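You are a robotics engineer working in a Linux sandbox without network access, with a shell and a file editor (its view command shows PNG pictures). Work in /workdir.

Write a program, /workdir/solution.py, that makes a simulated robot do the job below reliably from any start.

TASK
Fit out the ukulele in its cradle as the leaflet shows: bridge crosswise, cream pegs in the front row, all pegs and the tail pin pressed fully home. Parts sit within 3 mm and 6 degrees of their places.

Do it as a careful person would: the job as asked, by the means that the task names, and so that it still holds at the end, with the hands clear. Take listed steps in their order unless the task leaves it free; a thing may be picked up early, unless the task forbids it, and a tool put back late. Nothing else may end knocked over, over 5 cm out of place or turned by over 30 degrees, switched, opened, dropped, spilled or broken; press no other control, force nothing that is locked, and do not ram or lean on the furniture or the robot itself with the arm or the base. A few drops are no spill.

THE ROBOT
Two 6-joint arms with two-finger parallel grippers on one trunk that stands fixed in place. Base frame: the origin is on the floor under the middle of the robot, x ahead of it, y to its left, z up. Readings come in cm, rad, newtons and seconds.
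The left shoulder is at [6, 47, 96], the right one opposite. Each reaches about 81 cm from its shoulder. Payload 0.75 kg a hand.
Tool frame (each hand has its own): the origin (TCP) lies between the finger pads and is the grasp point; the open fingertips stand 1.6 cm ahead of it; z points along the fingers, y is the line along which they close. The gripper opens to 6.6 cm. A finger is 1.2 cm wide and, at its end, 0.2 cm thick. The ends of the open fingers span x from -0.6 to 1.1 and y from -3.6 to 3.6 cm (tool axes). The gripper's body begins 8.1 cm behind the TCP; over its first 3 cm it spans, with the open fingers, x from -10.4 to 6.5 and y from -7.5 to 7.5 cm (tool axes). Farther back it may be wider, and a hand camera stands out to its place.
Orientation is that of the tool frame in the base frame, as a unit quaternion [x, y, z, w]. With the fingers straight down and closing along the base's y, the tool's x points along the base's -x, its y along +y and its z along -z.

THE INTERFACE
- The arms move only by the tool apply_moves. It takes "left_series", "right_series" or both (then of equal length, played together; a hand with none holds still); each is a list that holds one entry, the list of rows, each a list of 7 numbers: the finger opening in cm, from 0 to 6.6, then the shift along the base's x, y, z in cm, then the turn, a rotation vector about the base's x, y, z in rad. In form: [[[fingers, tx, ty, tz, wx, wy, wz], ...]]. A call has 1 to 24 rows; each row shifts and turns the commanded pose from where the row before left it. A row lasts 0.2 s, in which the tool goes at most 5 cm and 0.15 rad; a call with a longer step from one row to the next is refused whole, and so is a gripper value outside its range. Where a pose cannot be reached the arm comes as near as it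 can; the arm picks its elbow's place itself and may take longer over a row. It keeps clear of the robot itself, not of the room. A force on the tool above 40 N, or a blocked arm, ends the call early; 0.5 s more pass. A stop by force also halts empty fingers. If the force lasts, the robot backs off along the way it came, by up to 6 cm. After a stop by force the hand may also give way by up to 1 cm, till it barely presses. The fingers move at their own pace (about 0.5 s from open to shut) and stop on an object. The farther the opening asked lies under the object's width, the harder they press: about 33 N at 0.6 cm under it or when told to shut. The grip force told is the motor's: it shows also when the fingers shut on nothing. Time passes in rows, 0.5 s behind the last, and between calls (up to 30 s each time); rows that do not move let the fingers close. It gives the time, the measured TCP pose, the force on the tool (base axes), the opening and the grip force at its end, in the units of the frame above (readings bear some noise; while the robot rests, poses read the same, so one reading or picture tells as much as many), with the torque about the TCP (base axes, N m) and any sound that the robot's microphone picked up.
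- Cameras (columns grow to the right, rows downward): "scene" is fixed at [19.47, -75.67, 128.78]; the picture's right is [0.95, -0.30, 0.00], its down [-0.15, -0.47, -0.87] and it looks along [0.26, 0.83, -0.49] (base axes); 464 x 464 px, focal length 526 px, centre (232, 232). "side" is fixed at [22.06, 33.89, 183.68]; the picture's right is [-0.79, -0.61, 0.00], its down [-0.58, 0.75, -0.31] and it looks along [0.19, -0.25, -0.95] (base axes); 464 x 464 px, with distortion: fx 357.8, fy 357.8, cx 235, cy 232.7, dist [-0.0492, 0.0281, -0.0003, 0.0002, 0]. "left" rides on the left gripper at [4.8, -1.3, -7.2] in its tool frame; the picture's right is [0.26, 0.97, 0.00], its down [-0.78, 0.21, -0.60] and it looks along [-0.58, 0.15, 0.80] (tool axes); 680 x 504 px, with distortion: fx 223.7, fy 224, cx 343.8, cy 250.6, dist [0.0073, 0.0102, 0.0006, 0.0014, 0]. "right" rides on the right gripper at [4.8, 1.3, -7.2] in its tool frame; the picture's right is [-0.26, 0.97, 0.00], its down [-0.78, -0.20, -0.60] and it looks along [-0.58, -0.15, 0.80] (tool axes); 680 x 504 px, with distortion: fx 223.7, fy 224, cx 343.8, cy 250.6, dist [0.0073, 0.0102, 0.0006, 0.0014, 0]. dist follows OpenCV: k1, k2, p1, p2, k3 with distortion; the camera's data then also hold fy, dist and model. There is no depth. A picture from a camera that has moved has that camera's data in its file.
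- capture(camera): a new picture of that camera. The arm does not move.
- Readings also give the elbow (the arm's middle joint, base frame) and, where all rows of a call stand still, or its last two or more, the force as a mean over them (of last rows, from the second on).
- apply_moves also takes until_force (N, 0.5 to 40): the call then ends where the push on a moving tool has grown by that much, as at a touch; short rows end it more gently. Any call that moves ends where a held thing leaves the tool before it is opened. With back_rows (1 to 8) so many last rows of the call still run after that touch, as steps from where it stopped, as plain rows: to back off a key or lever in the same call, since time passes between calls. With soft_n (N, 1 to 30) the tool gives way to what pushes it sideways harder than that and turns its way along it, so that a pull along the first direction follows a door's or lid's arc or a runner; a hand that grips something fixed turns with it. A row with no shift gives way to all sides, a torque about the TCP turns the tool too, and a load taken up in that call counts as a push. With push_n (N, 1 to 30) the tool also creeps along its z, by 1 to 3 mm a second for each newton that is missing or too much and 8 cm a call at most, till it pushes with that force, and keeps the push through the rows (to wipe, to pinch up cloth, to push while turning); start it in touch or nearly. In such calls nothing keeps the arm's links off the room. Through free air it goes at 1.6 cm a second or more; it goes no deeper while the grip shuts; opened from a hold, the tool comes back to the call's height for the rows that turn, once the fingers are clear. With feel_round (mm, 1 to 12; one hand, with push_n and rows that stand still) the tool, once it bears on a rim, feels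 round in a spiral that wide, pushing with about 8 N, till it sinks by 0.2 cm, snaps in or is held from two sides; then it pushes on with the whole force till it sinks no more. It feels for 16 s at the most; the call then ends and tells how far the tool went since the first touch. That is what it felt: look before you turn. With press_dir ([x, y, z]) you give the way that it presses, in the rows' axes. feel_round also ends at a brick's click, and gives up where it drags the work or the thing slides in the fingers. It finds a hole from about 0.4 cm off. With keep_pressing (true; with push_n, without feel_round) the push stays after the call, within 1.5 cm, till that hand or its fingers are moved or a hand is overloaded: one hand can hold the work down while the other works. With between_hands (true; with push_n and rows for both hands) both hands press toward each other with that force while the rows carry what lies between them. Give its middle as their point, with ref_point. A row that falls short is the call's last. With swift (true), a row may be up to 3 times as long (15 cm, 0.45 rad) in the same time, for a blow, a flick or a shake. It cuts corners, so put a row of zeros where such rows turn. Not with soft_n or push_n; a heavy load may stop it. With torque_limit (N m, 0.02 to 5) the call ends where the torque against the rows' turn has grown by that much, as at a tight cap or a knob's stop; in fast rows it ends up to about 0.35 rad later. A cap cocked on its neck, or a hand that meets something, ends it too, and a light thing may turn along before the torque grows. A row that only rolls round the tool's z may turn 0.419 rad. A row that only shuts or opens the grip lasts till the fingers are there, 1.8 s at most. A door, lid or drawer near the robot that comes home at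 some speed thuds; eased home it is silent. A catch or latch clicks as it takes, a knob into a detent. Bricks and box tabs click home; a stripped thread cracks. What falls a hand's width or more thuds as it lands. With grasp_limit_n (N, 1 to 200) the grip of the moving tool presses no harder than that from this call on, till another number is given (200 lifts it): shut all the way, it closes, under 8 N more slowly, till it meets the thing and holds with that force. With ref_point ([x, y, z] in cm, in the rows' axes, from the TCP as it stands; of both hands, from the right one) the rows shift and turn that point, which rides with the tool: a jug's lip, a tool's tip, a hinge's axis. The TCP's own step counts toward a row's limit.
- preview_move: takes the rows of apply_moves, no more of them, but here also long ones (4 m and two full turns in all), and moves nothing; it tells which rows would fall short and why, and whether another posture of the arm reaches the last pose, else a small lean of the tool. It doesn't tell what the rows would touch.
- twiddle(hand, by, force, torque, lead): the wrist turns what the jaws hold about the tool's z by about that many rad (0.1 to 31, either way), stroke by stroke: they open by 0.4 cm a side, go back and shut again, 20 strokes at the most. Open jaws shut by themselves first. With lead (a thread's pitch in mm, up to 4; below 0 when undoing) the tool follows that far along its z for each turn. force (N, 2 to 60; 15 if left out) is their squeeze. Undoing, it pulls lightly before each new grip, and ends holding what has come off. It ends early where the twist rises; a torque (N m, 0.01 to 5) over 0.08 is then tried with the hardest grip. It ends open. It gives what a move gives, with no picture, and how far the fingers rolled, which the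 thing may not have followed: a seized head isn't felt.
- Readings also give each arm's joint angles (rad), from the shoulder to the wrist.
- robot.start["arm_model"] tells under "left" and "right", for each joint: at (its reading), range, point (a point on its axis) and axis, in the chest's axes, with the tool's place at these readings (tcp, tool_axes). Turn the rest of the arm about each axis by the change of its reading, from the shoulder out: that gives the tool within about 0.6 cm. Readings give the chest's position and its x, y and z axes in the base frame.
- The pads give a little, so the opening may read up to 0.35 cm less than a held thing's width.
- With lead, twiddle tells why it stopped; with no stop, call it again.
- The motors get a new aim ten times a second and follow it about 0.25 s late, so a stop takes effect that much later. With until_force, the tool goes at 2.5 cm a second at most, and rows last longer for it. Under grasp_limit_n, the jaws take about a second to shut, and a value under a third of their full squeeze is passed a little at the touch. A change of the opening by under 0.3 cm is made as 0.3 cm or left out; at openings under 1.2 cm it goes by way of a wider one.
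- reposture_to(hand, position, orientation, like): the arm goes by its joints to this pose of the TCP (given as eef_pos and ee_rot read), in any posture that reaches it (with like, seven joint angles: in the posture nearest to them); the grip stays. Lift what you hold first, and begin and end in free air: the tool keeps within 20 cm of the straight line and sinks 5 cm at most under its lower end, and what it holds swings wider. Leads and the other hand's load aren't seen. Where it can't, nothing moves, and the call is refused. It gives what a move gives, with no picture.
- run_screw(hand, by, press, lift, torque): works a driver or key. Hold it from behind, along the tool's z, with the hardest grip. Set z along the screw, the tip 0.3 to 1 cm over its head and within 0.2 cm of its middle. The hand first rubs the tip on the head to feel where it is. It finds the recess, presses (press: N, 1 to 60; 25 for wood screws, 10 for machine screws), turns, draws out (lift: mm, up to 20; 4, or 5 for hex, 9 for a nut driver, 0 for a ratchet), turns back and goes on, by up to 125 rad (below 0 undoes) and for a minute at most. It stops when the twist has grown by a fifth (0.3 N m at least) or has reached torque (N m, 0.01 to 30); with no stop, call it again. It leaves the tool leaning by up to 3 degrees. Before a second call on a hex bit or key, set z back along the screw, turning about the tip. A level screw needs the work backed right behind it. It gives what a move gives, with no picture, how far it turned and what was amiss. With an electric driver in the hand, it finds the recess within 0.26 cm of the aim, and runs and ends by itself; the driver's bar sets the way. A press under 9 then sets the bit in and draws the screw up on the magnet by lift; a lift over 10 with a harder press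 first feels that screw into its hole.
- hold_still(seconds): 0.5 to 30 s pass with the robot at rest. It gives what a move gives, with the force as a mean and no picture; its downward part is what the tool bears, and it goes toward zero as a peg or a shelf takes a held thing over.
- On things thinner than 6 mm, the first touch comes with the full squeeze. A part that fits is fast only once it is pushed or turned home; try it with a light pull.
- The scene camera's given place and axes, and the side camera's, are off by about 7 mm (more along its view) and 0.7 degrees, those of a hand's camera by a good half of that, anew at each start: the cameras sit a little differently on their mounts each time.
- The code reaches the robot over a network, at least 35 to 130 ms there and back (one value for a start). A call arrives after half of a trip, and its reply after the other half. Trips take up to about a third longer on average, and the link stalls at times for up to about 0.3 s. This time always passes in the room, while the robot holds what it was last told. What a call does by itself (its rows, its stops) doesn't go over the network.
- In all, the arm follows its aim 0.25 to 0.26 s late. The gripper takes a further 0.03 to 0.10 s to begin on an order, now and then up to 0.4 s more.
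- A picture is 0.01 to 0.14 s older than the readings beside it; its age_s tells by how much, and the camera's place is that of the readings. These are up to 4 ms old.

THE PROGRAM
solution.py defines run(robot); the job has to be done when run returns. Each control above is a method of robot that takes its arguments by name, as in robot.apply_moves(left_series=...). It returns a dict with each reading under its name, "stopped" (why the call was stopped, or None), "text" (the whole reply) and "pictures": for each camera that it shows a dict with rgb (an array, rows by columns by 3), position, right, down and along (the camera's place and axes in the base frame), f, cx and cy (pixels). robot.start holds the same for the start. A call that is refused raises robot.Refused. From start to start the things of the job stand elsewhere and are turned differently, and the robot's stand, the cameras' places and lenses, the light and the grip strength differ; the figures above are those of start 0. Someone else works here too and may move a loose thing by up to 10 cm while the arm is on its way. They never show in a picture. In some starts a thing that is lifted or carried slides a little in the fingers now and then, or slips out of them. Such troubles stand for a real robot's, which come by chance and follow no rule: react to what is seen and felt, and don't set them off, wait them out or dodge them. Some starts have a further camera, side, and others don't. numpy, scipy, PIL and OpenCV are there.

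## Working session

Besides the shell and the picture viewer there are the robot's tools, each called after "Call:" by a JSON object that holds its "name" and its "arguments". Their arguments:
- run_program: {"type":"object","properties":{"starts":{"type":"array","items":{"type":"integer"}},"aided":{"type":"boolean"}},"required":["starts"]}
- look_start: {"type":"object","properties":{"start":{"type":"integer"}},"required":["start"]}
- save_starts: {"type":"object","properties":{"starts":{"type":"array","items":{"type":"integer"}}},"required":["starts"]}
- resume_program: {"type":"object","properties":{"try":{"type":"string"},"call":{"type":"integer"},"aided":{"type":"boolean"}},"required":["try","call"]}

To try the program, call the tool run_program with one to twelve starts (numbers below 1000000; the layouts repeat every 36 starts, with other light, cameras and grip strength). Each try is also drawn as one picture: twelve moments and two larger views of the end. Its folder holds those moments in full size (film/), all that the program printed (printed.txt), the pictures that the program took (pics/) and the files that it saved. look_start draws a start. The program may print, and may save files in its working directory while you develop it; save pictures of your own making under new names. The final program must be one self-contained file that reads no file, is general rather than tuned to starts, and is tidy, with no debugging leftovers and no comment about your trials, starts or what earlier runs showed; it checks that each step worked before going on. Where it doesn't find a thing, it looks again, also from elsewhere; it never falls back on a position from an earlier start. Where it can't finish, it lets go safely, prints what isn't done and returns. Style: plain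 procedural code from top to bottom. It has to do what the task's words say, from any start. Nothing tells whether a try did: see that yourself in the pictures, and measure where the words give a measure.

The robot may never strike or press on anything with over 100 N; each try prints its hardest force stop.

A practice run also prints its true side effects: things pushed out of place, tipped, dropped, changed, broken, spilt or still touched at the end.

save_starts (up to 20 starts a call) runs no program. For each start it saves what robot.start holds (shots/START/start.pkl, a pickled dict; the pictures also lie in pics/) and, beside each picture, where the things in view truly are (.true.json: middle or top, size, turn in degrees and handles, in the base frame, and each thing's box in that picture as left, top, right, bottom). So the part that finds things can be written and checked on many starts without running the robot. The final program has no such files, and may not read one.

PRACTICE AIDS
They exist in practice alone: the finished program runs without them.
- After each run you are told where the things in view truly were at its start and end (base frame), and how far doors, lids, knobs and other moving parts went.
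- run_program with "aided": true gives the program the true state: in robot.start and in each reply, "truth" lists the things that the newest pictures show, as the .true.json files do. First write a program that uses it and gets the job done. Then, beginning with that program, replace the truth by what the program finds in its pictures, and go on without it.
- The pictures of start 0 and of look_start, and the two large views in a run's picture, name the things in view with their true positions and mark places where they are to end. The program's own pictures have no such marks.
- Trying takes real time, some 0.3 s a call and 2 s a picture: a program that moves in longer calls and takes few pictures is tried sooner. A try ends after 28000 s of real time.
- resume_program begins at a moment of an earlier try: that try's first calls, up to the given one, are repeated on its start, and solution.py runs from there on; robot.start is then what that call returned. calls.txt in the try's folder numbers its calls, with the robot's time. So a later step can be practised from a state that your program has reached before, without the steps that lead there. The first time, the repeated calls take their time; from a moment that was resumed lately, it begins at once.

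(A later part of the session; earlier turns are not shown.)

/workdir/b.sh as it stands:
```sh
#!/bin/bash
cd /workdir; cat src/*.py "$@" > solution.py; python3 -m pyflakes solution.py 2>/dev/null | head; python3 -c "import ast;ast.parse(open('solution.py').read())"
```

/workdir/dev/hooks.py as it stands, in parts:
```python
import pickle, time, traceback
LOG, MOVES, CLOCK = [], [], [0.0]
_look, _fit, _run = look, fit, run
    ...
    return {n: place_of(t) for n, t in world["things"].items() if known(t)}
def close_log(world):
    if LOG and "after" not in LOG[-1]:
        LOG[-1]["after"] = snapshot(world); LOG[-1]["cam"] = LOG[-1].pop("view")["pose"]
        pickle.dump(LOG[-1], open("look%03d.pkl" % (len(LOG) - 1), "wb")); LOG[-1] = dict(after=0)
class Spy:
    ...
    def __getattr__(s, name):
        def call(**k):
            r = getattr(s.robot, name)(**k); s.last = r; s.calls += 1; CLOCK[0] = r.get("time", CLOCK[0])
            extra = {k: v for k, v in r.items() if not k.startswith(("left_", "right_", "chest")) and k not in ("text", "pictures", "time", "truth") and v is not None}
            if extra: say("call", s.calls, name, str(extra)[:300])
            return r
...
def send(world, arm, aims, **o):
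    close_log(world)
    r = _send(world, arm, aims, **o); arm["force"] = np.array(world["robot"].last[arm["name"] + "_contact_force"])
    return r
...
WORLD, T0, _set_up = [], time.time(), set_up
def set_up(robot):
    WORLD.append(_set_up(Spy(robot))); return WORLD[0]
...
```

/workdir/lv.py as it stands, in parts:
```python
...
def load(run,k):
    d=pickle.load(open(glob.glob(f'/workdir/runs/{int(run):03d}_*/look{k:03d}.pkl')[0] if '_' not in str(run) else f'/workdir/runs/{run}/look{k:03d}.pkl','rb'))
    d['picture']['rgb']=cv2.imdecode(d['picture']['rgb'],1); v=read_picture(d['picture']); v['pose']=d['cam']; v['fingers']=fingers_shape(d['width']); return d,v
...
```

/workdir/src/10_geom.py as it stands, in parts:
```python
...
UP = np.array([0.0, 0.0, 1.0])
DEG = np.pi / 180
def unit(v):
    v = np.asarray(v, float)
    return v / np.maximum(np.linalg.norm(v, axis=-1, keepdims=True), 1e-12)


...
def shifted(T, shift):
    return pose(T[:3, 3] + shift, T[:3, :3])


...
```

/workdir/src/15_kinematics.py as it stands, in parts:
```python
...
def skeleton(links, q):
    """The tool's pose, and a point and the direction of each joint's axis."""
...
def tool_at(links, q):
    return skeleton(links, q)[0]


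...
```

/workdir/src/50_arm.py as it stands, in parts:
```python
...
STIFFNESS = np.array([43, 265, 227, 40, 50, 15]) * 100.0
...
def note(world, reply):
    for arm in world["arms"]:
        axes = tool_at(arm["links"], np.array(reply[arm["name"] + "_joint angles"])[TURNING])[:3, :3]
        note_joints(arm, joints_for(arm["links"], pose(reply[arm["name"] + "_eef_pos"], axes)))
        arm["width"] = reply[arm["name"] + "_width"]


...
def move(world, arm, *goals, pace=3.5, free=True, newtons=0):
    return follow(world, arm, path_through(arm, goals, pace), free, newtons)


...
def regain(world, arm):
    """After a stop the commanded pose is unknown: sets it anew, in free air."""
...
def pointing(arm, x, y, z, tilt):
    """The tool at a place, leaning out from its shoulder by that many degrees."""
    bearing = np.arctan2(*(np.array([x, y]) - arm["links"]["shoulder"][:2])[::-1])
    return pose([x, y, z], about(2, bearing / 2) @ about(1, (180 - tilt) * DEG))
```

View /workdir/runs/014_start12/film.png

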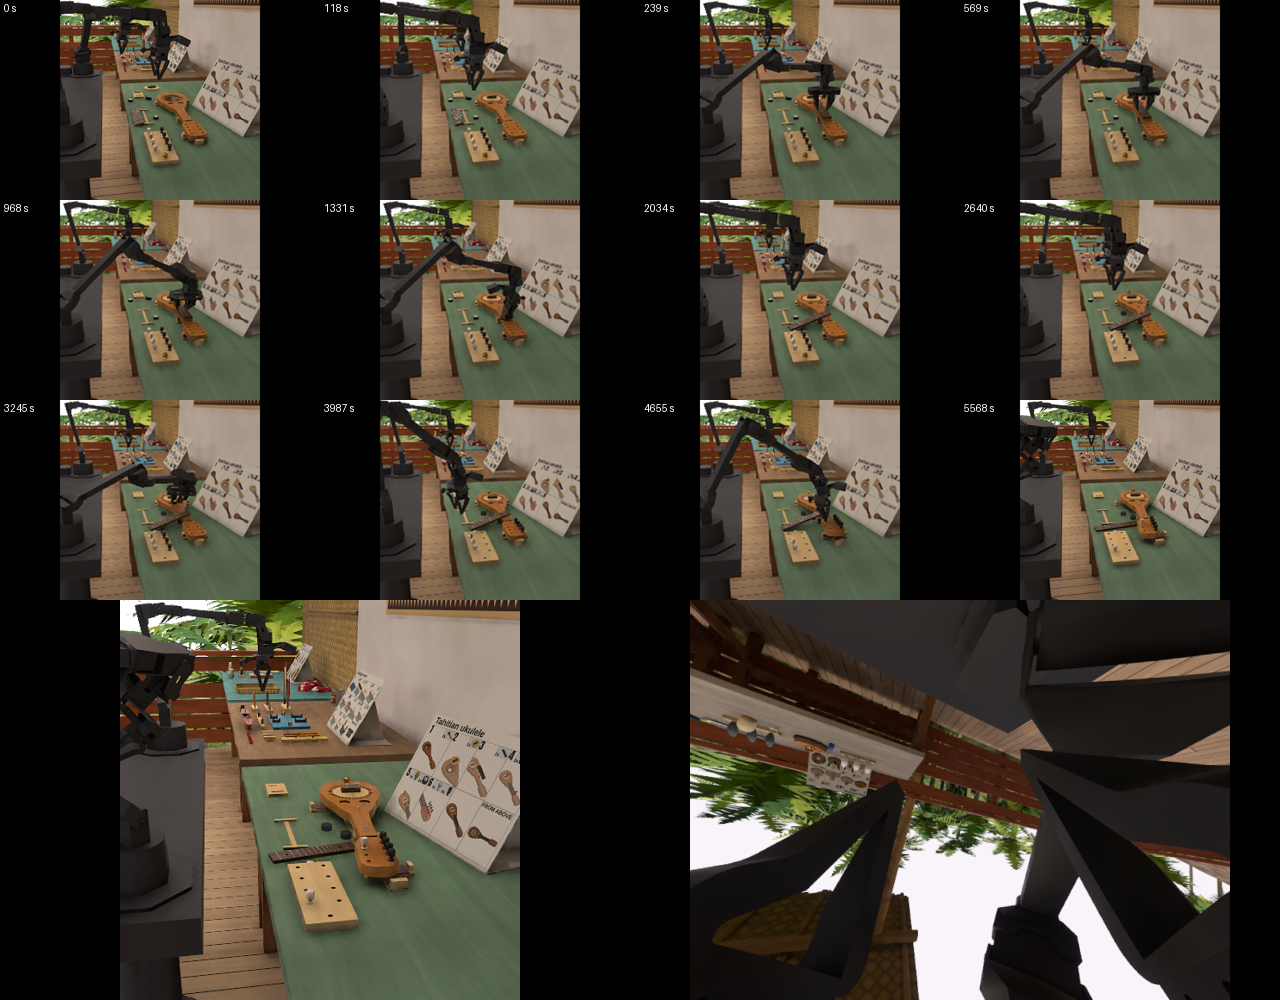

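```bash
cd /workdir; R=runs/014_start12; grep -v "joints allow a turn about the tool's z of\": \[[-0-9., ]*\]}$" $R/log.txt | grep -v "capture {'taken': ''}" | sed "s/\"[a-z]* joints allow a turn about the tool's z of\": \[[-0-9., ]*\]//" > $R/l.txt; wc $R/l.txt; sed -n '22,85p' $R/l.txt | cut -c1-165; grep " call " $R/l.txt | cut -d' ' -f4- | sed 's/[-0-9.]\+/N/g' | cut -c1-220 | sort | uniq -c | sort -rn | head -20
```

```text
  2990  65397 342663 runs/014_start12/l.txt
18 pick fretboard False right cost 0.53 w 4.2 tilt 10.02 False
19 see_standing True [34.62, -8.67, 74.55] fre 0.12/2 fre 0.29/40 fre 0.77/213
19 pick fretboard False right cost 0.06 w 4.2 tilt 15.02 False
20 see_standing True [34.54, -9.02, 74.68] fre 0.40/46 fre 0.42/30 fre 0.77/222
21 see_standing True [34.63, -8.48, 74.51] fre 0.63/215 fre 0.53/78 fre 0.66/225
22 see_held [-21.38, 5.35, -1.43] [-0.6, -14.6, -0.9] F [-2, -2, -10] w 4.1 [-1.34, -0.01, 2.14] uku 0.52/101 fre 0.76/296 fre 0.85/353
22 pick fretboard True right cost 1.0 w 4.2 tilt 5.02 False
23 see_held [-0.22, -0.15, 1.76] [-0.5, 0.2, -0.6] F [-28, -17, -2] w 4.1 [-1.34, -0.01, 2.14] uku 0.31/65 fre 0.84/326
24 see_held [0.04, 0.14, 0.44] [0.2, -0.1, -0.1] F [-26, -15, 1] w 4.1 [-1.34, -0.01, 2.14] uku 0.32/75 fre 0.80/313
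24 trim 9 [0.39, 0.26, 1.71] [0.5, -0.4, 0.5]
24 sink 2.15 [0.16, 0.13, -0.07] [-0.2, 0.7, 0.4]
24 sink 0.49 [0.24, 0.19, -0.08] [-0.1, 0.6, 0.5]
25 see_held [0.22, 0.26, -0.05] [-0.1, 0.5, 0.4] F [-16, -10, 6] w 4.1 [-1.33, -0.01, 2.14] uku 0.32/79 fre 0.78/306 fre 0.81/318
26 see_held [0.41, 0.4, 0.72] [0.3, 0.1, 0.4] F [2, 1, -8] w 4.1 [-1.33, -0.01, 2.13] uku 0.30/62 fre 0.75/292 fre 0.78/300
27 see_held [0.03, 0.01, 0.55] [0.1, -0.2, -0.2] F [32, 18, -4] w 4.1 [-1.33, -0.01, 2.14] uku 0.33/72 fre 0.81/316
27 trim 5 [0.21, 0.08, 0.7] [0.4, -0.6, -0.2]
27 sink 1.13 [0.06, -0.02, -0.04] [0.1, -0.0, -0.2]
27 sink 0.5 [0.13, 0.03, -0.05] [0.0, 0.1, -0.2]
28 see_held [0.13, 0.13, -0.09] [-0.1, -0.1, -0.2] F [23, 14, 10] w 4.1 [-1.33, -0.01, 2.15] uku 0.31/76 fre 0.81/315
29 see_held [0.23, 0.23, 0.86] [0.5, -0.4, -0.2] F [2, 1, -8] w 4.1 [-1.33, -0.01, 2.12] uku 0.29/59 fre 0.80/315
30 see_held [-0.04, -0.03, 0.55] [-0.3, 0.1, -0.0] F [22, 12, -6] w 4.1 [-1.32, -0.0, 2.14] uku 0.31/75 fre 0.80/314
30 trim 5 [0.24, 0.08, 0.96] [-0.1, -0.4, -0.2]
30 sink 1.35 [-0.01, 0.01, -0.04] [-0.6, 0.6, -0.3]
30 sink 0.55 [0.06, 0.03, -0.05] [-0.7, 0.6, -0.2]
31 see_held [0.01, 0.11, -0.05] [-0.2, 0.6, -0.4] F [9, 5, 9] w 4.1 [-1.32, -0.01, 2.13] uku 0.31/77 fre 0.80/312
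32 see_held [0.14, 0.23, 0.88] [0.5, 0.2, -0.3] F [3, 1, -8] w 4.1 [-1.33, -0.0, 2.11] uku 0.30/62 fre 0.81/317
32 trim 7 [0.34, 0.13, 1.29] [0.7, 0.3, -0.1]
32 sink 1.75 [0.0, -0.01, -0.0] [0.2, 1.2, -0.0]
32 sink 0.57 [0.06, 0.02, -0.01] [0.2, 1.2, -0.0]
33 see_held [0.03, 0.09, -0.05] [-0.1, 1.1, -0.2] F [8, 4, 8] w 4.1 [-1.32, -0.01, 2.13] uku 0.32/82 fre 0.81/318
34 see_held [0.15, 0.24, 0.89] [0.3, 0.8, -0.1] F [-5, -2, -8] w 4.1 [-1.33, -0.01, 2.12] uku 0.30/67 fre 0.78/305 fre 0.80/313
34 trim 4 [0.35, 0.27, 1.61] [0.5, 0.6, 0.1]
34 sink 2.06 [0.12, 0.13, -0.04] [-0.0, 1.4, 0.0]
34 sink 0.5 [0.29, 0.22, -0.04] [0.2, 1.1, 0.0]
35 see_held [0.27, 0.3, -0.07] [-0.1, 1.0, -0.1] F [-4, -2, 7] w 4.1 [-1.32, -0.01, 2.14] uku 0.29/72 fre 0.79/308 fre 0.79/308
36 see_held [0.5, 0.45, 0.79] [0.4, 0.5, 0.0] F [0, 1, -8] w 4.1 [-1.32, -0.01, 2.13] uku 0.28/58 fre 0.79/308 fre 0.78/306
37 see_held [-0.05, 0.01, 0.57] [0.1, -0.1, -0.1] F [31, 19, -4] w 4.1 [-1.32, -0.01, 2.13] uku 0.32/72 fre 0.81/320
37 trim 6 [0.28, 0.11, 1.12] [0.8, -0.4, -0.2]
37 sink 1.6 [0.03, 0.05, -0.02] [0.4, 0.5, -0.2]
37 sink 0.56 [0.16, 0.15, 0.0] [0.5, 0.4, -0.2]
38 see_held [0.13, 0.21, -0.03] [-0.1, 0.4, -0.2] F [8, 4, 10] w 4.1 [-1.31, -0.01, 2.15] uku 0.30/72 fre 0.79/312 fre 0.80/318
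39 see_held [0.34, 0.4, 0.92] [0.4, -0.1, -0.5] F [12, 7, -6] w 4.1 [-1.31, -0.01, 2.16] uku 0.27/53 fre 0.78/307 fre 0.78/305
40 see_held [0.17, 0.12, 0.68] [0.4, -0.1, -0.1] F [31, 19, -4] w 4.1 [-1.31, -0.01, 2.15] uku 0.31/63 fre 0.78/306 fre 0.80/317
40 trim 6 [0.14, 0.2, 0.7] [1.2, 0.3, -0.3]
40 sink 1.22 [-0.0, 0.17, 0.01] [1.1, 0.7, -0.2]
40 sink 0.67 [-0.01, 0.17, 0.01] [1.2, 0.7, -0.4]
41 see_held [-0.05, 0.24, -0.03] [-0.1, 0.6, -0.5] F [21, 12, 13] w 4.1 [-1.29, -0.01, 2.18] uku 0.30/64 fre 0.79/316 fre 0.79/317
42 see_held [0.09, 0.3, 0.93] [0.1, 0.4, -0.9] F [3, 2, -8] w 4.1 [-1.28, -0.01, 2.18] uku 0.28/57 fre 0.81/322
42 trim 3 [0.27, 0.06, 1.3] [0.1, 0.2, -0.1]
42 sink 1.69 [0.03, 0.0, -0.0] [-0.2, 1.0, -0.3]
42 sink 0.56 [0.05, 0.02, 0.0] [-0.1, 1.1, -0.3]
43 see_held [0.0, 0.08, -0.02] [-0.1, 1.1, -0.4] F [6, 2, 9] w 4.1 [-1.28, -0.01, 2.18] uku 0.30/68 fre 0.81/324
44 see_held [0.09, 0.19, 1.07] [0.3, 0.8, -0.6] F [-7, -4, -7] w 4.1 [-1.28, -0.01, 2.18] uku 0.26/54 fre 0.82/329
45 see_held [0.01, 0.13, 0.62] [0.2, -0.1, -0.1] F [30, 18, -4] w 4.1 [-1.28, -0.01, 2.18] uku 0.30/58 fre 0.79/314 fre 0.78/317
45 trim 4 [0.19, 0.15, 0.71] [0.5, -0.4, 0.2]
45 sink 1.15 [-0.01, 0.1, -0.01] [0.3, 0.0, 0.1]
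45 sink 0.56 [0.03, 0.12, -0.02] [0.2, -0.0, 0.2]
46 see_held [0.0, 0.18, -0.02] [-0.0, -0.0, 0.1] F [14, 8, 12] w 4.1 [-1.27, -0.01, 2.19] uku 0.32/65 fre 0.79/318 fre 0.81/329
47 see_held [0.29, 0.4, 1.08] [0.4, -0.6, -0.2] F [11, 6, -6] w 4.1 [-1.27, -0.01, 2.19] uku 0.27/51 fre 0.81/326
48 see_held [0.06, 0.11, 0.69] [0.4, -0.2, -0.2] F [30, 18, -4] w 4.1 [-1.28, -0.01, 2.19] uku 0.29/55 fre 0.77/307 fre 0.79/319
48 trim 2 [0.11, 0.17, 0.96] [0.5, -0.0, -0.2]
48 sink 1.41 [-0.04, 0.13, 0.03] [0.2, 0.6, -0.3]
48 sink 0.59 [0.02, 0.18, 0.02] [0.4, 0.7, -0.3]
49 see_held [-0.0, 0.26, 0.01] [-0.1, 0.5, -0.4] F [-18, -11, 7] w 4.1 [-1.27, -0.01, 2.2] uku 0.33/65 fre 0.81/330
    987 apply_moves {, 'stops so far': 'N, the hardest at N N'}
    288 reposture_to {'stops so far': 'N, the hardest at N N'}
    143 apply_moves {'right hand out of reach, approached as far as the arm can': 'row N (row N: joint N at its end (N is at the shoulder); short by N cm and N rad)', , 'stops so far': 'N, the hardest at N N'}
    112 apply_moves {'stopped': 'stopped in row N (right hand): the force on the tool passed its limit at N N (the readings are from after the stop); the commanded pose is now the measured one', 'right hand out of reach, approac
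    107 apply_moves {'right hand out of reach, approached as far as the arm can': "row N (row N: the arm would meet the robot's body; short by N cm and N rad)", , 'hardest press of base, trunk or arm so far': 'N N', 'stops so fa
     41 apply_moves {'stopped': 'stopped in row N (right hand): the force on the tool passed its limit at N N (the readings are from after the stop); the commanded pose is now the measured one', , 'stops so far': 'N, the hardest
     36 apply_moves {'right hand out of reach, approached as far as the arm can': 'row N (row N: joint N, N at its end (N is at the shoulder); short by N cm and N rad)', , 'hardest press of base, trunk or arm so far': 'N N', 'st
     34 apply_moves {'right hand out of reach, approached as far as the arm can': 'row N (row N: joint N, N at its end (N is at the shoulder); short by N cm and N rad)', , 'stops so far': 'N, the hardest at N N'}
     33 apply_moves {, 'hardest press of base, trunk or arm so far': 'N N', 'stops so far': 'N, the hardest at N N'}
     27 apply_moves {'right hand out of reach, approached as far as the arm can': 'row N (row N: joint N, N at its end (N is at the shoulder); short by N cm and N rad)', , 'the right upper arm leant on something, up to N N': '',
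     11 apply_moves {'right hand out of reach, approached as far as the arm can': "row N (row N: the arm would meet the robot's body; short by N cm and N rad)", , 'the right upper arm leant on something, up to N N': '', 'hardest
      8 apply_moves {, 'heard': 'snap', 'stops so far': 'N, the hardest at N N'}
      5 reposture_to {'hardest press of base, trunk or arm so far': 'N N', 'stops so far': 'N, the hardest at N N'}
      2 apply_moves {, 'heard': 'pop', 'stops so far': 'N, the hardest at N N'}
      1 apply_moves {, 'the right upper arm leant on something, up to N N': '', 'heard': 'thud, thud, thud, thud', 'hardest press of base, trunk or arm so far': 'N N', 'stops so far': 'N, the hardest at N N'}
      1 apply_moves {, 'heard': 'thud', 'stops so far': 'N, the hardest at N N'}
      1 apply_moves {'stopped': 'stopped in row N (left hand): the force on the tool passed its limit at N N (the readings are from after the stop); the commanded pose is now the measured one', , 'stops so far': 'N, the hardest 
      1 apply_moves {'stopped': "stopped in row N (right hand): the arm was blocked (arm near the robot's body); the commanded pose is now the measured one", 'right hand out of reach, approached as far as the arm can': 'row N (r
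```

```bash
cd /workdir; cat > t8.py <<'EOF'
from eng import *
M=pickle.load(open(sys.argv[1]+'/moves.pkl','rb')); a,b=int(sys.argv[2]),int(sys.argv[3])
np.set_printoptions(precision=2,suppress=True,linewidth=220,formatter=dict(float=lambda x:'%5.2f'%x))
for i,m in enumerate(M):
    if not a<=m['look']-1<=b: continue
    T,p,ax=skeleton(m['links'],m['q']); tau=np.cross(ax,T[:3,3]-p)@m['force']
    J=[0,1,2,4]
    print(m['look']-1,'F' if m['free'] else '-','want',((m['path'][-1]-m['q0'])/DEG)[J],'got',((m['q']-m['q0'])/DEG)[J],'lag',((m['aim']-m['q'])/DEG)[J],'tau',(-tau/STIFFNESS/DEG)[1:3],'est',(m['lags']/DEG)[1:3].ravel())
EOF
python3 t8.py runs/014_start12 9 13; echo; python3 t8.py runs/014_start12 23 30
```

```text
9 F want [ 0.46 -1.24  4.98 -4.62] got [ 0.39 -1.54  5.22 -5.01] lag [ 0.16 -3.58  0.66 -0.66] tau [ 0.24  1.65] est [-1.84  1.18  0.49  0.40]
10 F want [ 0.11  0.00  0.00 -0.32] got [ 0.13 -0.09  0.45 -0.45] lag [ 0.11 -2.11 -0.09 -0.30] tau [-0.79 -1.05] est [-1.72  1.10  0.36  0.35]
10 F want [-0.06  0.00  0.00 -0.34] got [-0.09 -0.01  0.35 -0.65] lag [ 0.15 -2.19  0.01 -0.04] tau [-0.31  0.10] est [-1.72  1.10  0.36  0.35]
10 - want [ 0.00  0.61  0.00  0.00] got [ 0.05  0.20  0.44 -0.18] lag [-0.03 -0.38 -0.08 -0.24] tau [ 0.48  0.06] est [-1.72  1.10  0.36  0.35]
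10 - want [ 0.00  0.30  0.00  0.00] got [ 0.02  0.07  0.13 -0.31] lag [-0.01 -0.56  0.24 -0.10] tau [ 0.89  1.09] est [-1.72  1.10  0.36  0.35]
11 - want [ 0.00 -0.61 -0.17  0.70] got [ 0.04 -0.69  0.03  0.76] lag [-0.02 -3.52 -0.19 -0.28] tau [-1.17 -0.77] est [-1.72  1.10  0.36  0.35]
12 F want [-0.06  0.00  0.00 -0.74] got [-0.16 -0.03  0.59 -1.43] lag [ 0.23 -2.17 -0.23  0.47] tau [ 0.22  1.04] est [-1.72  1.10  0.36  0.35]
12 F want [ 0.02  0.00  0.00  0.00] got [ 0.01 -0.00  0.20  0.38] lag [ 0.16 -2.19  0.16 -0.48] tau [-0.27 -0.00] est [-1.72  1.10  0.36  0.35]
12 F want [-0.03  0.00  0.00 -0.57] got [-0.16 -0.13  0.60 -0.71] lag [ 0.28 -2.07 -0.24  0.27] tau [-0.24  0.23] est [-1.72  1.10  0.36  0.35]
12 F want [ 0.07  0.00  0.00 -0.50] got [-0.20 -0.13  0.45 -0.64] lag [ 0.44 -2.06 -0.09  0.33] tau [-0.19  0.19] est [-1.72  1.10  0.36  0.35]
12 F want [ 0.34  0.00  0.00 -0.27] got [ 0.29 -0.13  0.35 -0.38] lag [ 0.27 -2.06  0.01  0.36] tau [ 0.10  0.90] est [-1.72  1.10  0.36  0.35]
12 F want [ 0.08  0.00  0.00 -0.24] got [-0.16 -0.11  0.38 -0.48] lag [ 0.47 -2.08 -0.02  0.53] tau [ 0.51  1.61] est [-1.72  1.10  0.36  0.35]
12 F want [ 0.34  0.00  0.00  0.00] got [ 0.20 -0.17  0.29  0.46] lag [ 0.40 -2.01  0.08 -0.29] tau [-0.29  0.02] est [-1.72  1.10  0.36  0.35]
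12 F want [ 0.12  0.00  0.00 -0.86] got [ 0.07 -0.14  0.32 -0.66] lag [ 0.33 -2.05  0.05  0.19] tau [-0.23  0.21] est [-1.72  1.10  0.36  0.35]
12 F want [ 0.00  0.00  0.00 -0.56] got [ 0.07 -0.01  0.29 -0.72] lag [ 0.10 -2.18  0.07  0.46] tau [ 0.20  1.24] est [-1.72  1.10  0.36  0.35]
12 F want [-0.10  0.00  0.00 -0.16] got [ 0.03 -0.04  0.40 -0.28] lag [ 0.16 -2.15 -0.04  0.49] tau [-0.80 -0.35] est [-1.72  1.10  0.36  0.35]
12 F want [-0.17  0.00  0.00 -0.32] got [-0.01  0.02  0.34 -0.41] lag [ 0.11 -2.20  0.02  0.50] tau [-0.63 -0.04] est [-1.72  1.10  0.36  0.35]
12 F want [-0.16  0.00  0.00 -0.27] got [-0.07 -0.20  0.49 -0.63] lag [ 0.16 -1.98 -0.13  0.81] tau [ 0.04  0.94] est [-1.72  1.10  0.36  0.35]
12 F want [-0.14  0.00  0.00 -0.20] got [ 0.03 -0.03  0.01  0.05] lag [ 0.05 -2.16  0.35  0.34] tau [-0.13  0.84] est [-1.72  1.10  0.36  0.35]
12 F want [-0.15  0.00  0.00 -0.25] got [-0.04 -0.11  0.18 -0.20] lag [ 0.09 -2.07  0.18  0.43] tau [-0.29  0.41] est [-1.72  1.10  0.36  0.35]
13 - want [ 0.37  1.30 -2.16  2.23] got [ 0.36  1.12 -2.25  2.66] lag [ 0.20 -0.33  0.28  0.17] tau [ 0.23 -0.12] est [-1.72  1.10  0.36  0.35]

23 F want [-0.11  1.27 -0.10 -1.52] got [-0.11  1.58 -0.55 -1.42] lag [-0.21 -0.51 -0.86 -0.36] tau [-0.78 -1.81] est [-1.29  1.11 -0.88  0.44]
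24 F want [-0.10  0.00  0.00  0.00] got [-0.14  0.09  0.15 -0.57] lag [ 0.11 -1.79 -1.02  0.50] tau [ 0.66  1.58] est [-1.43  1.11 -0.88  0.44]
24 F want [ 0.00  0.00  0.00  0.38] got [ 0.00  0.05 -0.38  0.18] lag [-0.06 -1.74 -0.50  0.38] tau [-0.13  0.16] est [-1.43  1.11 -0.88  0.44]
24 F want [ 0.07  0.00  0.00  0.54] got [ 0.07 -0.07 -0.26  0.62] lag [ 0.09 -1.62 -0.62  0.20] tau [-0.79 -1.07] est [-1.43  1.11 -0.88  0.44]
24 F want [ 0.00  0.00  0.00  0.15] got [ 0.03  0.07 -0.71  0.75] lag [-0.08 -1.76 -0.17 -0.35] tau [-0.44 -0.59] est [-1.43  1.11 -0.88  0.44]
24 F want [ 0.00  0.00  0.00  0.00] got [-0.05 -0.21 -0.00 -0.40] lag [ 0.00 -1.48 -0.87  0.20] tau [-1.10 -1.70] est [-1.43  1.11 -0.88  0.44]
24 F want [ 0.00  0.00  0.00  0.45] got [ 0.02 -0.07  0.48 -0.18] lag [-0.07 -1.63 -1.36  0.67] tau [-0.94 -1.23] est [-1.43  1.11 -0.88  0.44]
24 F want [ 0.00  0.00  0.00  0.21] got [-0.05  0.18 -0.62  0.27] lag [-0.01 -1.88 -0.26  0.20] tau [-0.02  0.43] est [-1.43  1.11 -0.88  0.44]
24 F want [ 0.00  0.00  0.00  0.49] got [ 0.03 -0.08 -0.52  0.19] lag [-0.09 -1.62 -0.36  0.53] tau [ 0.39  0.92] est [-1.43  1.11 -0.88  0.44]
24 F want [ 0.00  0.00  0.00  0.76] got [-0.01  0.10 -0.68  1.26] lag [-0.04 -1.80 -0.20 -0.16] tau [ 0.64  1.42] est [-1.43  1.11 -0.88  0.44]
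24 - want [ 0.00  2.05  0.00  0.00] got [ 0.00  1.98 -0.54 -0.12] lag [-0.06 -0.31 -0.34  0.05] tau [ 1.59  1.74] est [-1.43  1.11 -0.88  0.44]
24 - want [ 0.00  0.47  0.00  0.00] got [-0.01  0.25 -0.45  0.09] lag [-0.04 -0.16 -0.43 -0.16] tau [ 0.12 -0.74] est [-1.43  1.11 -0.88  0.44]
25 - want [ 0.00 -0.39 -0.40  0.79] got [-0.07 -0.34 -0.72  0.57] lag [ 0.02 -3.08 -0.99  0.41] tau [-0.96 -0.48] est [-1.43  1.11 -0.88  0.44]
26 F want [-0.01 -1.95  4.13 -2.13] got [-0.05 -1.65  3.30 -1.99] lag [-0.01 -3.30  0.39 -0.47] tau [ 0.59  1.95] est [-1.43  1.11 -0.88  0.44]
26 F want [ 0.04 -0.30  0.83 -0.14] got [-0.06 -0.59  1.35 -0.59] lag [ 0.04 -2.96 -0.30  0.03] tau [ 0.67  2.07] est [-1.59  1.16 -0.29  0.51]
27 F want [ 0.00  0.00  0.00 -0.36] got [-0.05  0.11 -0.41 -0.34] lag [ 0.00 -1.99 -0.10  0.10] tau [ 0.49  1.30] est [-1.59  1.16 -0.51  0.48]
27 F want [ 0.00  0.00  0.00  0.35] got [ 0.01 -0.13  0.13 -0.06] lag [-0.06 -1.75 -0.64  0.53] tau [-0.00  0.58] est [-1.59  1.16 -0.51  0.48]
27 F want [ 0.06  0.00  0.00  0.29] got [ 0.06  0.02 -0.23  0.83] lag [ 0.09 -1.91 -0.28 -0.26] tau [-1.09 -1.54] est [-1.59  1.16 -0.51  0.48]
27 F want [ 0.00  0.00  0.00 -0.34] got [-0.04 -0.11  0.00 -0.17] lag [-0.01 -1.78 -0.51 -0.09] tau [-0.86 -0.85] est [-1.59  1.16 -0.51  0.48]
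27 F want [ 0.00  0.00  0.00 -0.16] got [-0.02  0.05  0.38 -0.54] lag [-0.03 -1.94 -0.89  0.40] tau [-0.89 -0.84] est [-1.59  1.16 -0.51  0.48]
27 - want [ 0.00  1.07  0.00  0.00] got [-0.03  0.69  0.05 -0.11] lag [-0.02 -0.12 -0.56 -0.01] tau [-0.23 -1.02] est [-1.59  1.16 -0.51  0.48]
27 - want [ 0.00  0.48  0.00  0.00] got [-0.00  0.48 -0.93  0.56] lag [-0.05 -0.51  0.42 -0.68] tau [ 2.17  2.49] est [-1.59  1.16 -0.51  0.48]
28 - want [-0.00 -0.45 -0.39  0.83] got [-0.07 -0.59 -0.64  0.93] lag [ 0.02 -3.11 -0.74  0.05] tau [-0.93 -0.46] est [-1.59  1.16 -0.51  0.48]
29 F want [-0.00 -0.05  0.65  0.03] got [-0.07 -0.06  0.60  0.22] lag [ 0.01 -3.24  0.03 -0.31] tau [ 0.09  1.20] est [-1.59  1.16 -0.51  0.48]
30 F want [ 0.00  0.00  0.00 -0.56] got [-0.05  0.04 -0.18 -0.18] lag [-0.01 -1.92 -0.30 -0.23] tau [-1.16 -1.56] est [-1.59  1.16 -0.48  0.49]
30 F want [ 0.09  0.00  0.00 -0.22] got [-0.03 -0.02 -0.01 -0.66] lag [ 0.22 -1.86 -0.47  0.41] tau [ 0.41  1.03] est [-1.59  1.16 -0.48  0.49]
30 F want [ 0.15  0.00  0.00  0.45] got [ 0.09 -0.02  0.28  0.26] lag [ 0.19 -1.86 -0.76  0.34] tau [-0.94 -1.14] est [-1.59  1.16 -0.48  0.49]
30 F want [ 0.07  0.00  0.00  0.00] got [-0.02  0.16 -0.32  0.28] lag [ 0.24 -2.05 -0.15 -0.33] tau [-1.10 -1.43] est [-1.59  1.16 -0.48  0.49]
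30 F want [ 0.07  0.00  0.00  0.00] got [ 0.01 -0.11 -0.63  0.58] lag [ 0.22 -1.77  0.15 -0.63] tau [-0.69 -1.18] est [-1.59  1.16 -0.48  0.49]
30 - want [ 0.00  1.29  0.00  0.00] got [ 0.03  1.29 -0.64  0.49] lag [ 0.00 -0.51  0.16 -0.54] tau [-0.73 -1.92] est [-1.59  1.16 -0.48  0.49]
30 - want [ 0.00  0.53  0.00  0.00] got [ 0.02  0.35 -0.69  0.40] lag [ 0.01 -0.33  0.21 -0.45] tau [ 1.54  1.37] est [-1.59  1.16 -0.48  0.49]
```

```bash
cd /workdir; sed -i 's/tau=np.cross(ax,T\[:3,3\]-p)/tau=np.cross(ax,p[4]-p)/; s/,.est.,(m\[.lags.\]\/DEG)\[1:3\].ravel())/,"q2",round(m["q"][2],2))/' t8.py; python3 t8.py runs/014_start12 23 27;  python3 t8.py runs/014_start12 668 671
```

```text
23 F want [-0.11  1.27 -0.10 -1.52] got [-0.11  1.58 -0.55 -1.42] lag [-0.21 -0.51 -0.86 -0.36] tau [ 0.50 -0.33] q2 0.75
24 F want [-0.10  0.00  0.00  0.00] got [-0.14  0.09  0.15 -0.57] lag [ 0.11 -1.79 -1.02  0.50] tau [-0.46  0.28] q2 0.75
24 F want [ 0.00  0.00  0.00  0.38] got [ 0.00  0.05 -0.38  0.18] lag [-0.06 -1.74 -0.50  0.38] tau [-0.35 -0.10] q2 0.74
24 F want [ 0.07  0.00  0.00  0.54] got [ 0.07 -0.07 -0.26  0.62] lag [ 0.09 -1.62 -0.62  0.20] tau [-0.21 -0.40] q2 0.74
24 F want [ 0.00  0.00  0.00  0.15] got [ 0.03  0.07 -0.71  0.75] lag [-0.08 -1.76 -0.17 -0.35] tau [-0.13 -0.22] q2 0.73
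24 F want [ 0.00  0.00  0.00  0.00] got [-0.05 -0.21 -0.00 -0.40] lag [ 0.00 -1.48 -0.87  0.20] tau [-0.10 -0.53] q2 0.73
24 F want [ 0.00  0.00  0.00  0.45] got [ 0.02 -0.07  0.48 -0.18] lag [-0.07 -1.63 -1.36  0.67] tau [-0.30 -0.48] q2 0.74
24 F want [ 0.00  0.00  0.00  0.21] got [-0.05  0.18 -0.62  0.27] lag [-0.01 -1.88 -0.26  0.20] tau [-0.44 -0.06] q2 0.72
24 F want [ 0.00  0.00  0.00  0.49] got [ 0.03 -0.08 -0.52  0.19] lag [-0.09 -1.62 -0.36  0.53] tau [-0.28  0.14] q2 0.72
24 F want [ 0.00  0.00  0.00  0.76] got [-0.01  0.10 -0.68  1.26] lag [-0.04 -1.80 -0.20 -0.16] tau [-0.38  0.23] q2 0.7
24 - want [ 0.00  2.05  0.00  0.00] got [ 0.00  1.98 -0.54 -0.12] lag [-0.06 -0.31 -0.34  0.05] tau [ 0.79  0.81] q2 0.69
24 - want [ 0.00  0.47  0.00  0.00] got [-0.01  0.25 -0.45  0.09] lag [-0.04 -0.16 -0.43 -0.16] tau [ 0.91  0.19] q2 0.69
25 - want [ 0.00 -0.39 -0.40  0.79] got [-0.07 -0.34 -0.72  0.57] lag [ 0.02 -3.08 -0.99  0.41] tau [-1.04 -0.57] q2 0.68
26 F want [-0.01 -1.95  4.13 -2.13] got [-0.05 -1.65  3.30 -1.99] lag [-0.01 -3.30  0.39 -0.47] tau [-0.93  0.18] q2 0.73
26 F want [ 0.04 -0.30  0.83 -0.14] got [-0.06 -0.59  1.35 -0.59] lag [ 0.04 -2.96 -0.30  0.03] tau [-0.88  0.25] q2 0.76
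27 F want [ 0.00  0.00  0.00 -0.36] got [-0.05  0.11 -0.41 -0.34] lag [ 0.00 -1.99 -0.10  0.10] tau [-0.46  0.19] q2 0.75
27 F want [ 0.00  0.00  0.00  0.35] got [ 0.01 -0.13  0.13 -0.06] lag [-0.06 -1.75 -0.64  0.53] tau [-0.54 -0.05] q2 0.75
27 F want [ 0.06  0.00  0.00  0.29] got [ 0.06  0.02 -0.23  0.83] lag [ 0.09 -1.91 -0.28 -0.26] tau [-0.24 -0.55] q2 0.75
27 F want [ 0.00  0.00  0.00 -0.34] got [-0.04 -0.11  0.00 -0.17] lag [-0.01 -1.78 -0.51 -0.09] tau [-0.52 -0.47] q2 0.75
27 F want [ 0.00  0.00  0.00 -0.16] got [-0.02  0.05  0.38 -0.54] lag [-0.03 -1.94 -0.89  0.40] tau [-0.59 -0.49] q2 0.75
27 - want [ 0.00  1.07  0.00  0.00] got [-0.03  0.69  0.05 -0.11] lag [-0.02 -0.12 -0.56 -0.01] tau [ 0.60 -0.06] q2 0.76
27 - want [ 0.00  0.48  0.00  0.00] got [-0.00  0.48 -0.93  0.56] lag [-0.05 -0.51  0.42 -0.68] tau [ 1.02  1.14] q2 0.74
668 F want [ 0.31  4.87  1.09 -4.92] got [ 0.29  4.66  1.13 -5.08] lag [ 0.11 -0.25  0.43 -0.26] tau [ 0.49  0.49] q2 2.03
669 F want [ 0.34  2.88  0.38 -2.62] got [ 0.28  2.83  0.28 -2.36] lag [ 0.15 -0.29  0.54 -0.57] tau [ 0.44  0.53] q2 2.04
669 - want [-0.00 -4.27 -0.76  4.85] got [-0.15 -4.12 -0.71  4.78] lag [ 0.10 -2.31 -0.51  0.22] tau [-0.73 -0.66] q2 2.02
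670 F want [-7.51 20.71 -42.62 15.44] got [-7.59 20.73 -42.53 15.34] lag [-0.11 -0.48  0.41 -0.36] tau [ 0.55  0.56] q2 1.28
671 F want [ 0.09  1.07  0.17 -1.31] got [-0.01  1.19  0.20 -1.12] lag [ 0.25 -0.60  0.39 -0.56] tau [ 0.55  0.40] q2 1.28
```

```bash
cd /workdir; cat > t9.py <<'EOF'
from eng import *
M=pickle.load(open('runs/014_start12/moves.pkl','rb'))
np.set_printoptions(precision=2,suppress=True,linewidth=220,formatter=dict(float=lambda x:'%5.2f'%x))
def row(m):
    T,p,ax=skeleton(m['links'],m['q']); tau=-(np.cross(ax,p[4]-p)@m['force'])/STIFFNESS
    e=(m['q']+tau-m['aim'])[1:3]   # true aim - my aim, plus sag
    J=np.cross(ax,p[4]-p)[1:3]; r=unit(p[4]-p[1]); t=np.cross(ax[1],r)
    return e/DEG,(e@J)@r,(e@J)@t,tau[1:3]/DEG
for a,b in((24,60),(180,230),(360,400),(720,760),(880,920)):
    S=[m for m in M if a<=m['look']-1<=b and m['free'] and m['ran']]
    R=np.array([[*row(m)[0],row(m)[1],row(m)[2],*row(m)[3],m['q'][2]] for m in S]); 
    d=np.diff(R,axis=0)
    print(a,len(S),S[0]['hand'],'mean',R.mean(0),'sd',R.std(0),'sd of diff/1.41',d.std(0)/1.41)
    print('  radial',R[:26,2]); print('  perp  ',R[:26,3])
EOF
python3 t9.py
```

```text
24 88 right mean [ 1.74 -0.35  0.06  1.59 -0.39 -0.13  0.77] sd [ 0.35  0.71  0.11  0.29  0.27  0.31  0.05] sd of diff/1.41 [ 0.31  0.39  0.06  0.26  0.25  0.31  0.01]
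  radial [-0.19 -0.06 -0.03  0.01 -0.05 -0.12 -0.03 -0.07 -0.06  0.03 -0.08 -0.04 -0.09  0.04 -0.01 -0.06  0.01  0.04 -0.09 -0.04  0.06  0.07  0.01  0.04 -0.02 -0.12]
  perp   [ 2.01  1.62  1.54  1.64  1.59  1.80  1.57  1.61  1.68  2.31  2.39  1.71  1.54  1.55  1.30  1.57  2.26  1.46  1.89  1.63  1.49  1.61  1.59  1.52  1.54  1.85]
180 75 right mean [ 0.98  1.45 -0.21  1.73  1.80  1.13  0.77] sd [ 0.54  0.72  0.11  0.57  0.93  0.59  0.20] sd of diff/1.41 [ 0.41  0.53  0.07  0.36  0.41  0.35  0.06]
  radial [-0.12 -0.05 -0.03 -0.06  0.08 -0.06 -0.04 -0.05 -0.09 -0.19 -0.10 -0.06 -0.08 -0.16 -0.14 -0.19 -0.22 -0.24 -0.10 -0.15 -0.17 -0.28 -0.19 -0.07 -0.15 -0.19]
  perp   [ 0.91  1.58  1.15  1.74  2.11  1.18  1.49  2.39  1.71  1.97  1.26  1.83  2.25  2.41  2.25  2.62  2.05  2.22  1.73  2.06  2.25  2.29  1.60  1.38  2.05  1.24]Traceback (most recent call last):
  File "/workdir/t9.py", line 13, in <module>
    print(a,len(S),S[0]['hand'],'mean',R.mean(0),'sd',R.std(0),'sd of diff/1.41',d.std(0)/1.41)
                   ~^^^
IndexError: list index out of range
```

```bash
cd /workdir; python3 - <<'EOF'
p='dev/hooks.py'; s=open(p).read()
s=s.replace('''and k not in ("text", "pictures", "time", "truth") and v is not None}''','''and k not in ("text", "pictures", "time", "truth", "taken", "stops so far") and "allow a turn" not in k and v is not None}''')
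s=s.replace('''    close_log(world)
    LOG.append(''','''    close_log(world)
    if len(LOG) > BUDGET["looks"] or time.time() - T0 > BUDGET["wall"]: raise RuntimeError("budget")
    LOG.append(''')
s=s.replace('''LOG, MOVES, CLOCK = [], [], [0.0]''','''LOG, MOVES, CLOCK, BUDGET = [], [], [0.0], dict(looks=260, wall=2400)''')
open(p,'w').write(s)
EOF
cat > dev/x3.py <<'EOF'

def run(robot):
    world = set_up(robot); arm = world["arms"][1]; robot = world["robot"]; D = []
    def rec(tag):
        r = robot.last; D.append(dict(tag=tag, aim=arm["aim"].copy(), q=arm["q"], F=r["right_contact_force"], M=r["right_torque"], t=r["time"], links=arm["links"], qr=r["right_joint angles"]))
    def repost(aim):
        T = tool_at(arm["links"], aim)
        note(world, robot.reposture_to(hand="right", position=T[:3, 3].tolist(), like=np.insert(aim, 2, 0).tolist(), orientation=Rotation.from_matrix(T[:3, :3]).as_quat().tolist())); arm["aim"] = aim
    regain(world, arm)
    T = pointing(arm, 57, -22, 88, 12); move(world, arm, shifted(T, 3 * UP)); move(world, arm, T, pace=1); rec("start")
    print(robot.last["text"])
    for _ in range(5): send(world, arm, [arm["aim"]] * 3); rec("zero")
    for j, step in ((4, 0.15), (0, 0.05), (2, 0.15)):
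        for s in [1] * 10 + [-1] * 10:
            send(world, arm, [arm["aim"] + s * step * DEG * np.eye(6)[j]] * 3); rec("step%d" % j)
    base = arm["aim"].copy(); dice = np.random.default_rng(0)
    for j in (4, 0):
        for _ in range(6):
            e = np.eye(6)[j] * DEG
            repost(base - 1.2 * e); rec("rback%d" % j); repost(base + dice.uniform(-0.2, 0.2) * e); rec("rep%d" % j)
    print(robot.last["text"])
    pickle.dump(D, open("x3.pkl", "wb"))
EOF
./b.sh dev/hooks.py dev/x3.py
```

```text
(no output)
```

Call:
{"name": "run_program", "arguments": {"starts": [12]}}

```text
start 12: the program ran to its end; ended at 100 s after 92 calls; force stops 0; side effects: none; picture: runs/015_start12/film.png
truly, at the start (base frame, cm): round soundboard middle [49.8, 39.8, 74.9], turned -83.0 degrees; cream bone saddle middle [39.0, 28.5, 75.4], turned -90.0 degrees; black string nut middle [44.1, 16.9, 74.9], turned -127.0 degrees; dark fretboard middle [34.3, -8.7, 75.0], turned -90.0 degrees; shell medallion middle [33.4, 15.9, 74.7], turned -68.0 degrees; shell medallion middle [43.4, -11.3, 74.7], turned -21.0 degrees; cream tuning peg middle [37.0, -30.5, 76.3], turned -90.0 degrees; cream tuning peg middle [37.0, -35.5, 76.3], turned -90.0 degrees; cream tuning peg middle [37.0, -40.5, 76.3], turned -90.0 degrees; cream tuning peg middle [37.0, -45.5, 76.3], turned -90.0 degrees; black tuning peg middle [42.5, -30.5, 76.3], turned -90.0 degrees; black tuning peg middle [42.5, -35.5, 76.3], turned -90.0 degrees; black tuning peg middle [42.5, -40.5, 76.3], turned -90.0 degrees; black tuning peg middle [42.5, -45.5, 76.3], turned -90.0 degrees; brass tail pin middle [39.7, -50.5, 76.0], turned -90.0 degrees; ukulele body middle [56.0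, -10.7, 76.9], turned -90.0 degrees
truly, at the end (base frame, cm): round soundboard middle [49.8, 39.8, 74.9], turned -83.0 degrees; cream bone saddle middle [39.0, 28.5, 75.4], turned -90.0 degrees; black string nut middle [44.1, 16.9, 74.9], turned -127.0 degrees; dark fretboard middle [34.3, -8.7, 75.0], turned -90.0 degrees; shell medallion middle [33.4, 15.9, 74.7], turned -68.0 degrees; shell medallion middle [43.4, -11.3, 74.7], turned -21.0 degrees; cream tuning peg middle [37.0, -30.5, 76.3], turned -90.0 degrees; cream tuning peg middle [37.0, -35.5, 76.3], turned -90.0 degrees; cream tuning peg middle [37.0, -40.5, 76.3], turned -90.0 degrees; cream tuning peg middle [37.0, -45.5, 76.3], turned -90.0 degrees; black tuning peg middle [42.5, -30.5, 76.3], turned -90.0 degrees; black tuning peg middle [42.5, -35.5, 76.3], turned -90.0 degrees; black tuning peg middle [42.5, -40.5, 76.3], turned -90.0 degrees; black tuning peg middle [42.5, -45.5, 76.3], turned -90.0 degrees; brass tail pin middle [39.7, -50.5, 76.0], turned -90.0 degrees; ukulele body middle [56.0, -10.7, 76.9], turned -90.0 degrees
time: 6.7
left_eef_pos: [28.59, 4.6, 105.51]
left_ee_rot: [0.001, 1.0, 0.006, -0.003]
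left_contact_force: [-2.4, 3.6, -2.5]
left_torque: [-0.1, 0.07, 0.0]
left_width: 6.6
left_grip_force: 0.0
left_joint angles: [1.08, 0.466, 0.0, 0.923, 0.0, 1.765, 1.079]
left_elbow: [14.9, 30.4, 120.11]
right_eef_pos: [56.86, -22.0, 88.02]
right_ee_rot: [-0.112, 0.988, 0.013, 0.101]
right_contact_force: [2.0, 1.6, 5.9]
right_torque: [-0.19, 0.4, -0.03]
right_width: 6.6
right_grip_force: 0.0
right_joint angles: [0.473, 0.693, 0.0, 1.138, -0.051, 1.114, 0.265]
right_elbow: [27.09, -36.18, 115.3]
right joints allow a turn about the tool's z of: [2.793, -3.316]
chest position: [0.0, 0.0, 95.99]
chest axes: [[1.0, 0.0, 0.0], [0.0, 1.0, 0.0], [0.0, 0.0, 1.0]]
time: 100.3
left_eef_pos: [28.6, 4.57, 105.52]
left_ee_rot: [0.002, 1.0, 0.006, -0.003]
left_contact_force: [0.1, 0.2, 0.0]
left_torque: [0.02, -0.03, -0.02]
left_width: 6.6
left_grip_force: 0.0
left_joint angles: [1.082, 0.468, 0.0, 0.922, 0.0, 1.765, 1.079]
left_elbow: [14.9, 30.4, 120.09]
right_eef_pos: [56.71, -22.37, 86.92]
right_ee_rot: [-0.109, 0.99, 0.01, 0.092]
right_contact_force: [-7.1, -4.6, -1.0]
right_torque: [0.14, -0.1, -0.02]
right_width: 6.6
right_grip_force: 0.0
right_joint angles: [0.468, 0.705, 0.0, 1.15, -0.049, 1.107, 0.265]
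right_elbow: [27.38, -36.19, 114.99]
chest position: [0.0, 0.0, 95.99]
chest axes: [[1.0, 0.0, 0.0], [0.0, 1.0, 0.0], [0.0, 0.0, 1.0]]
```

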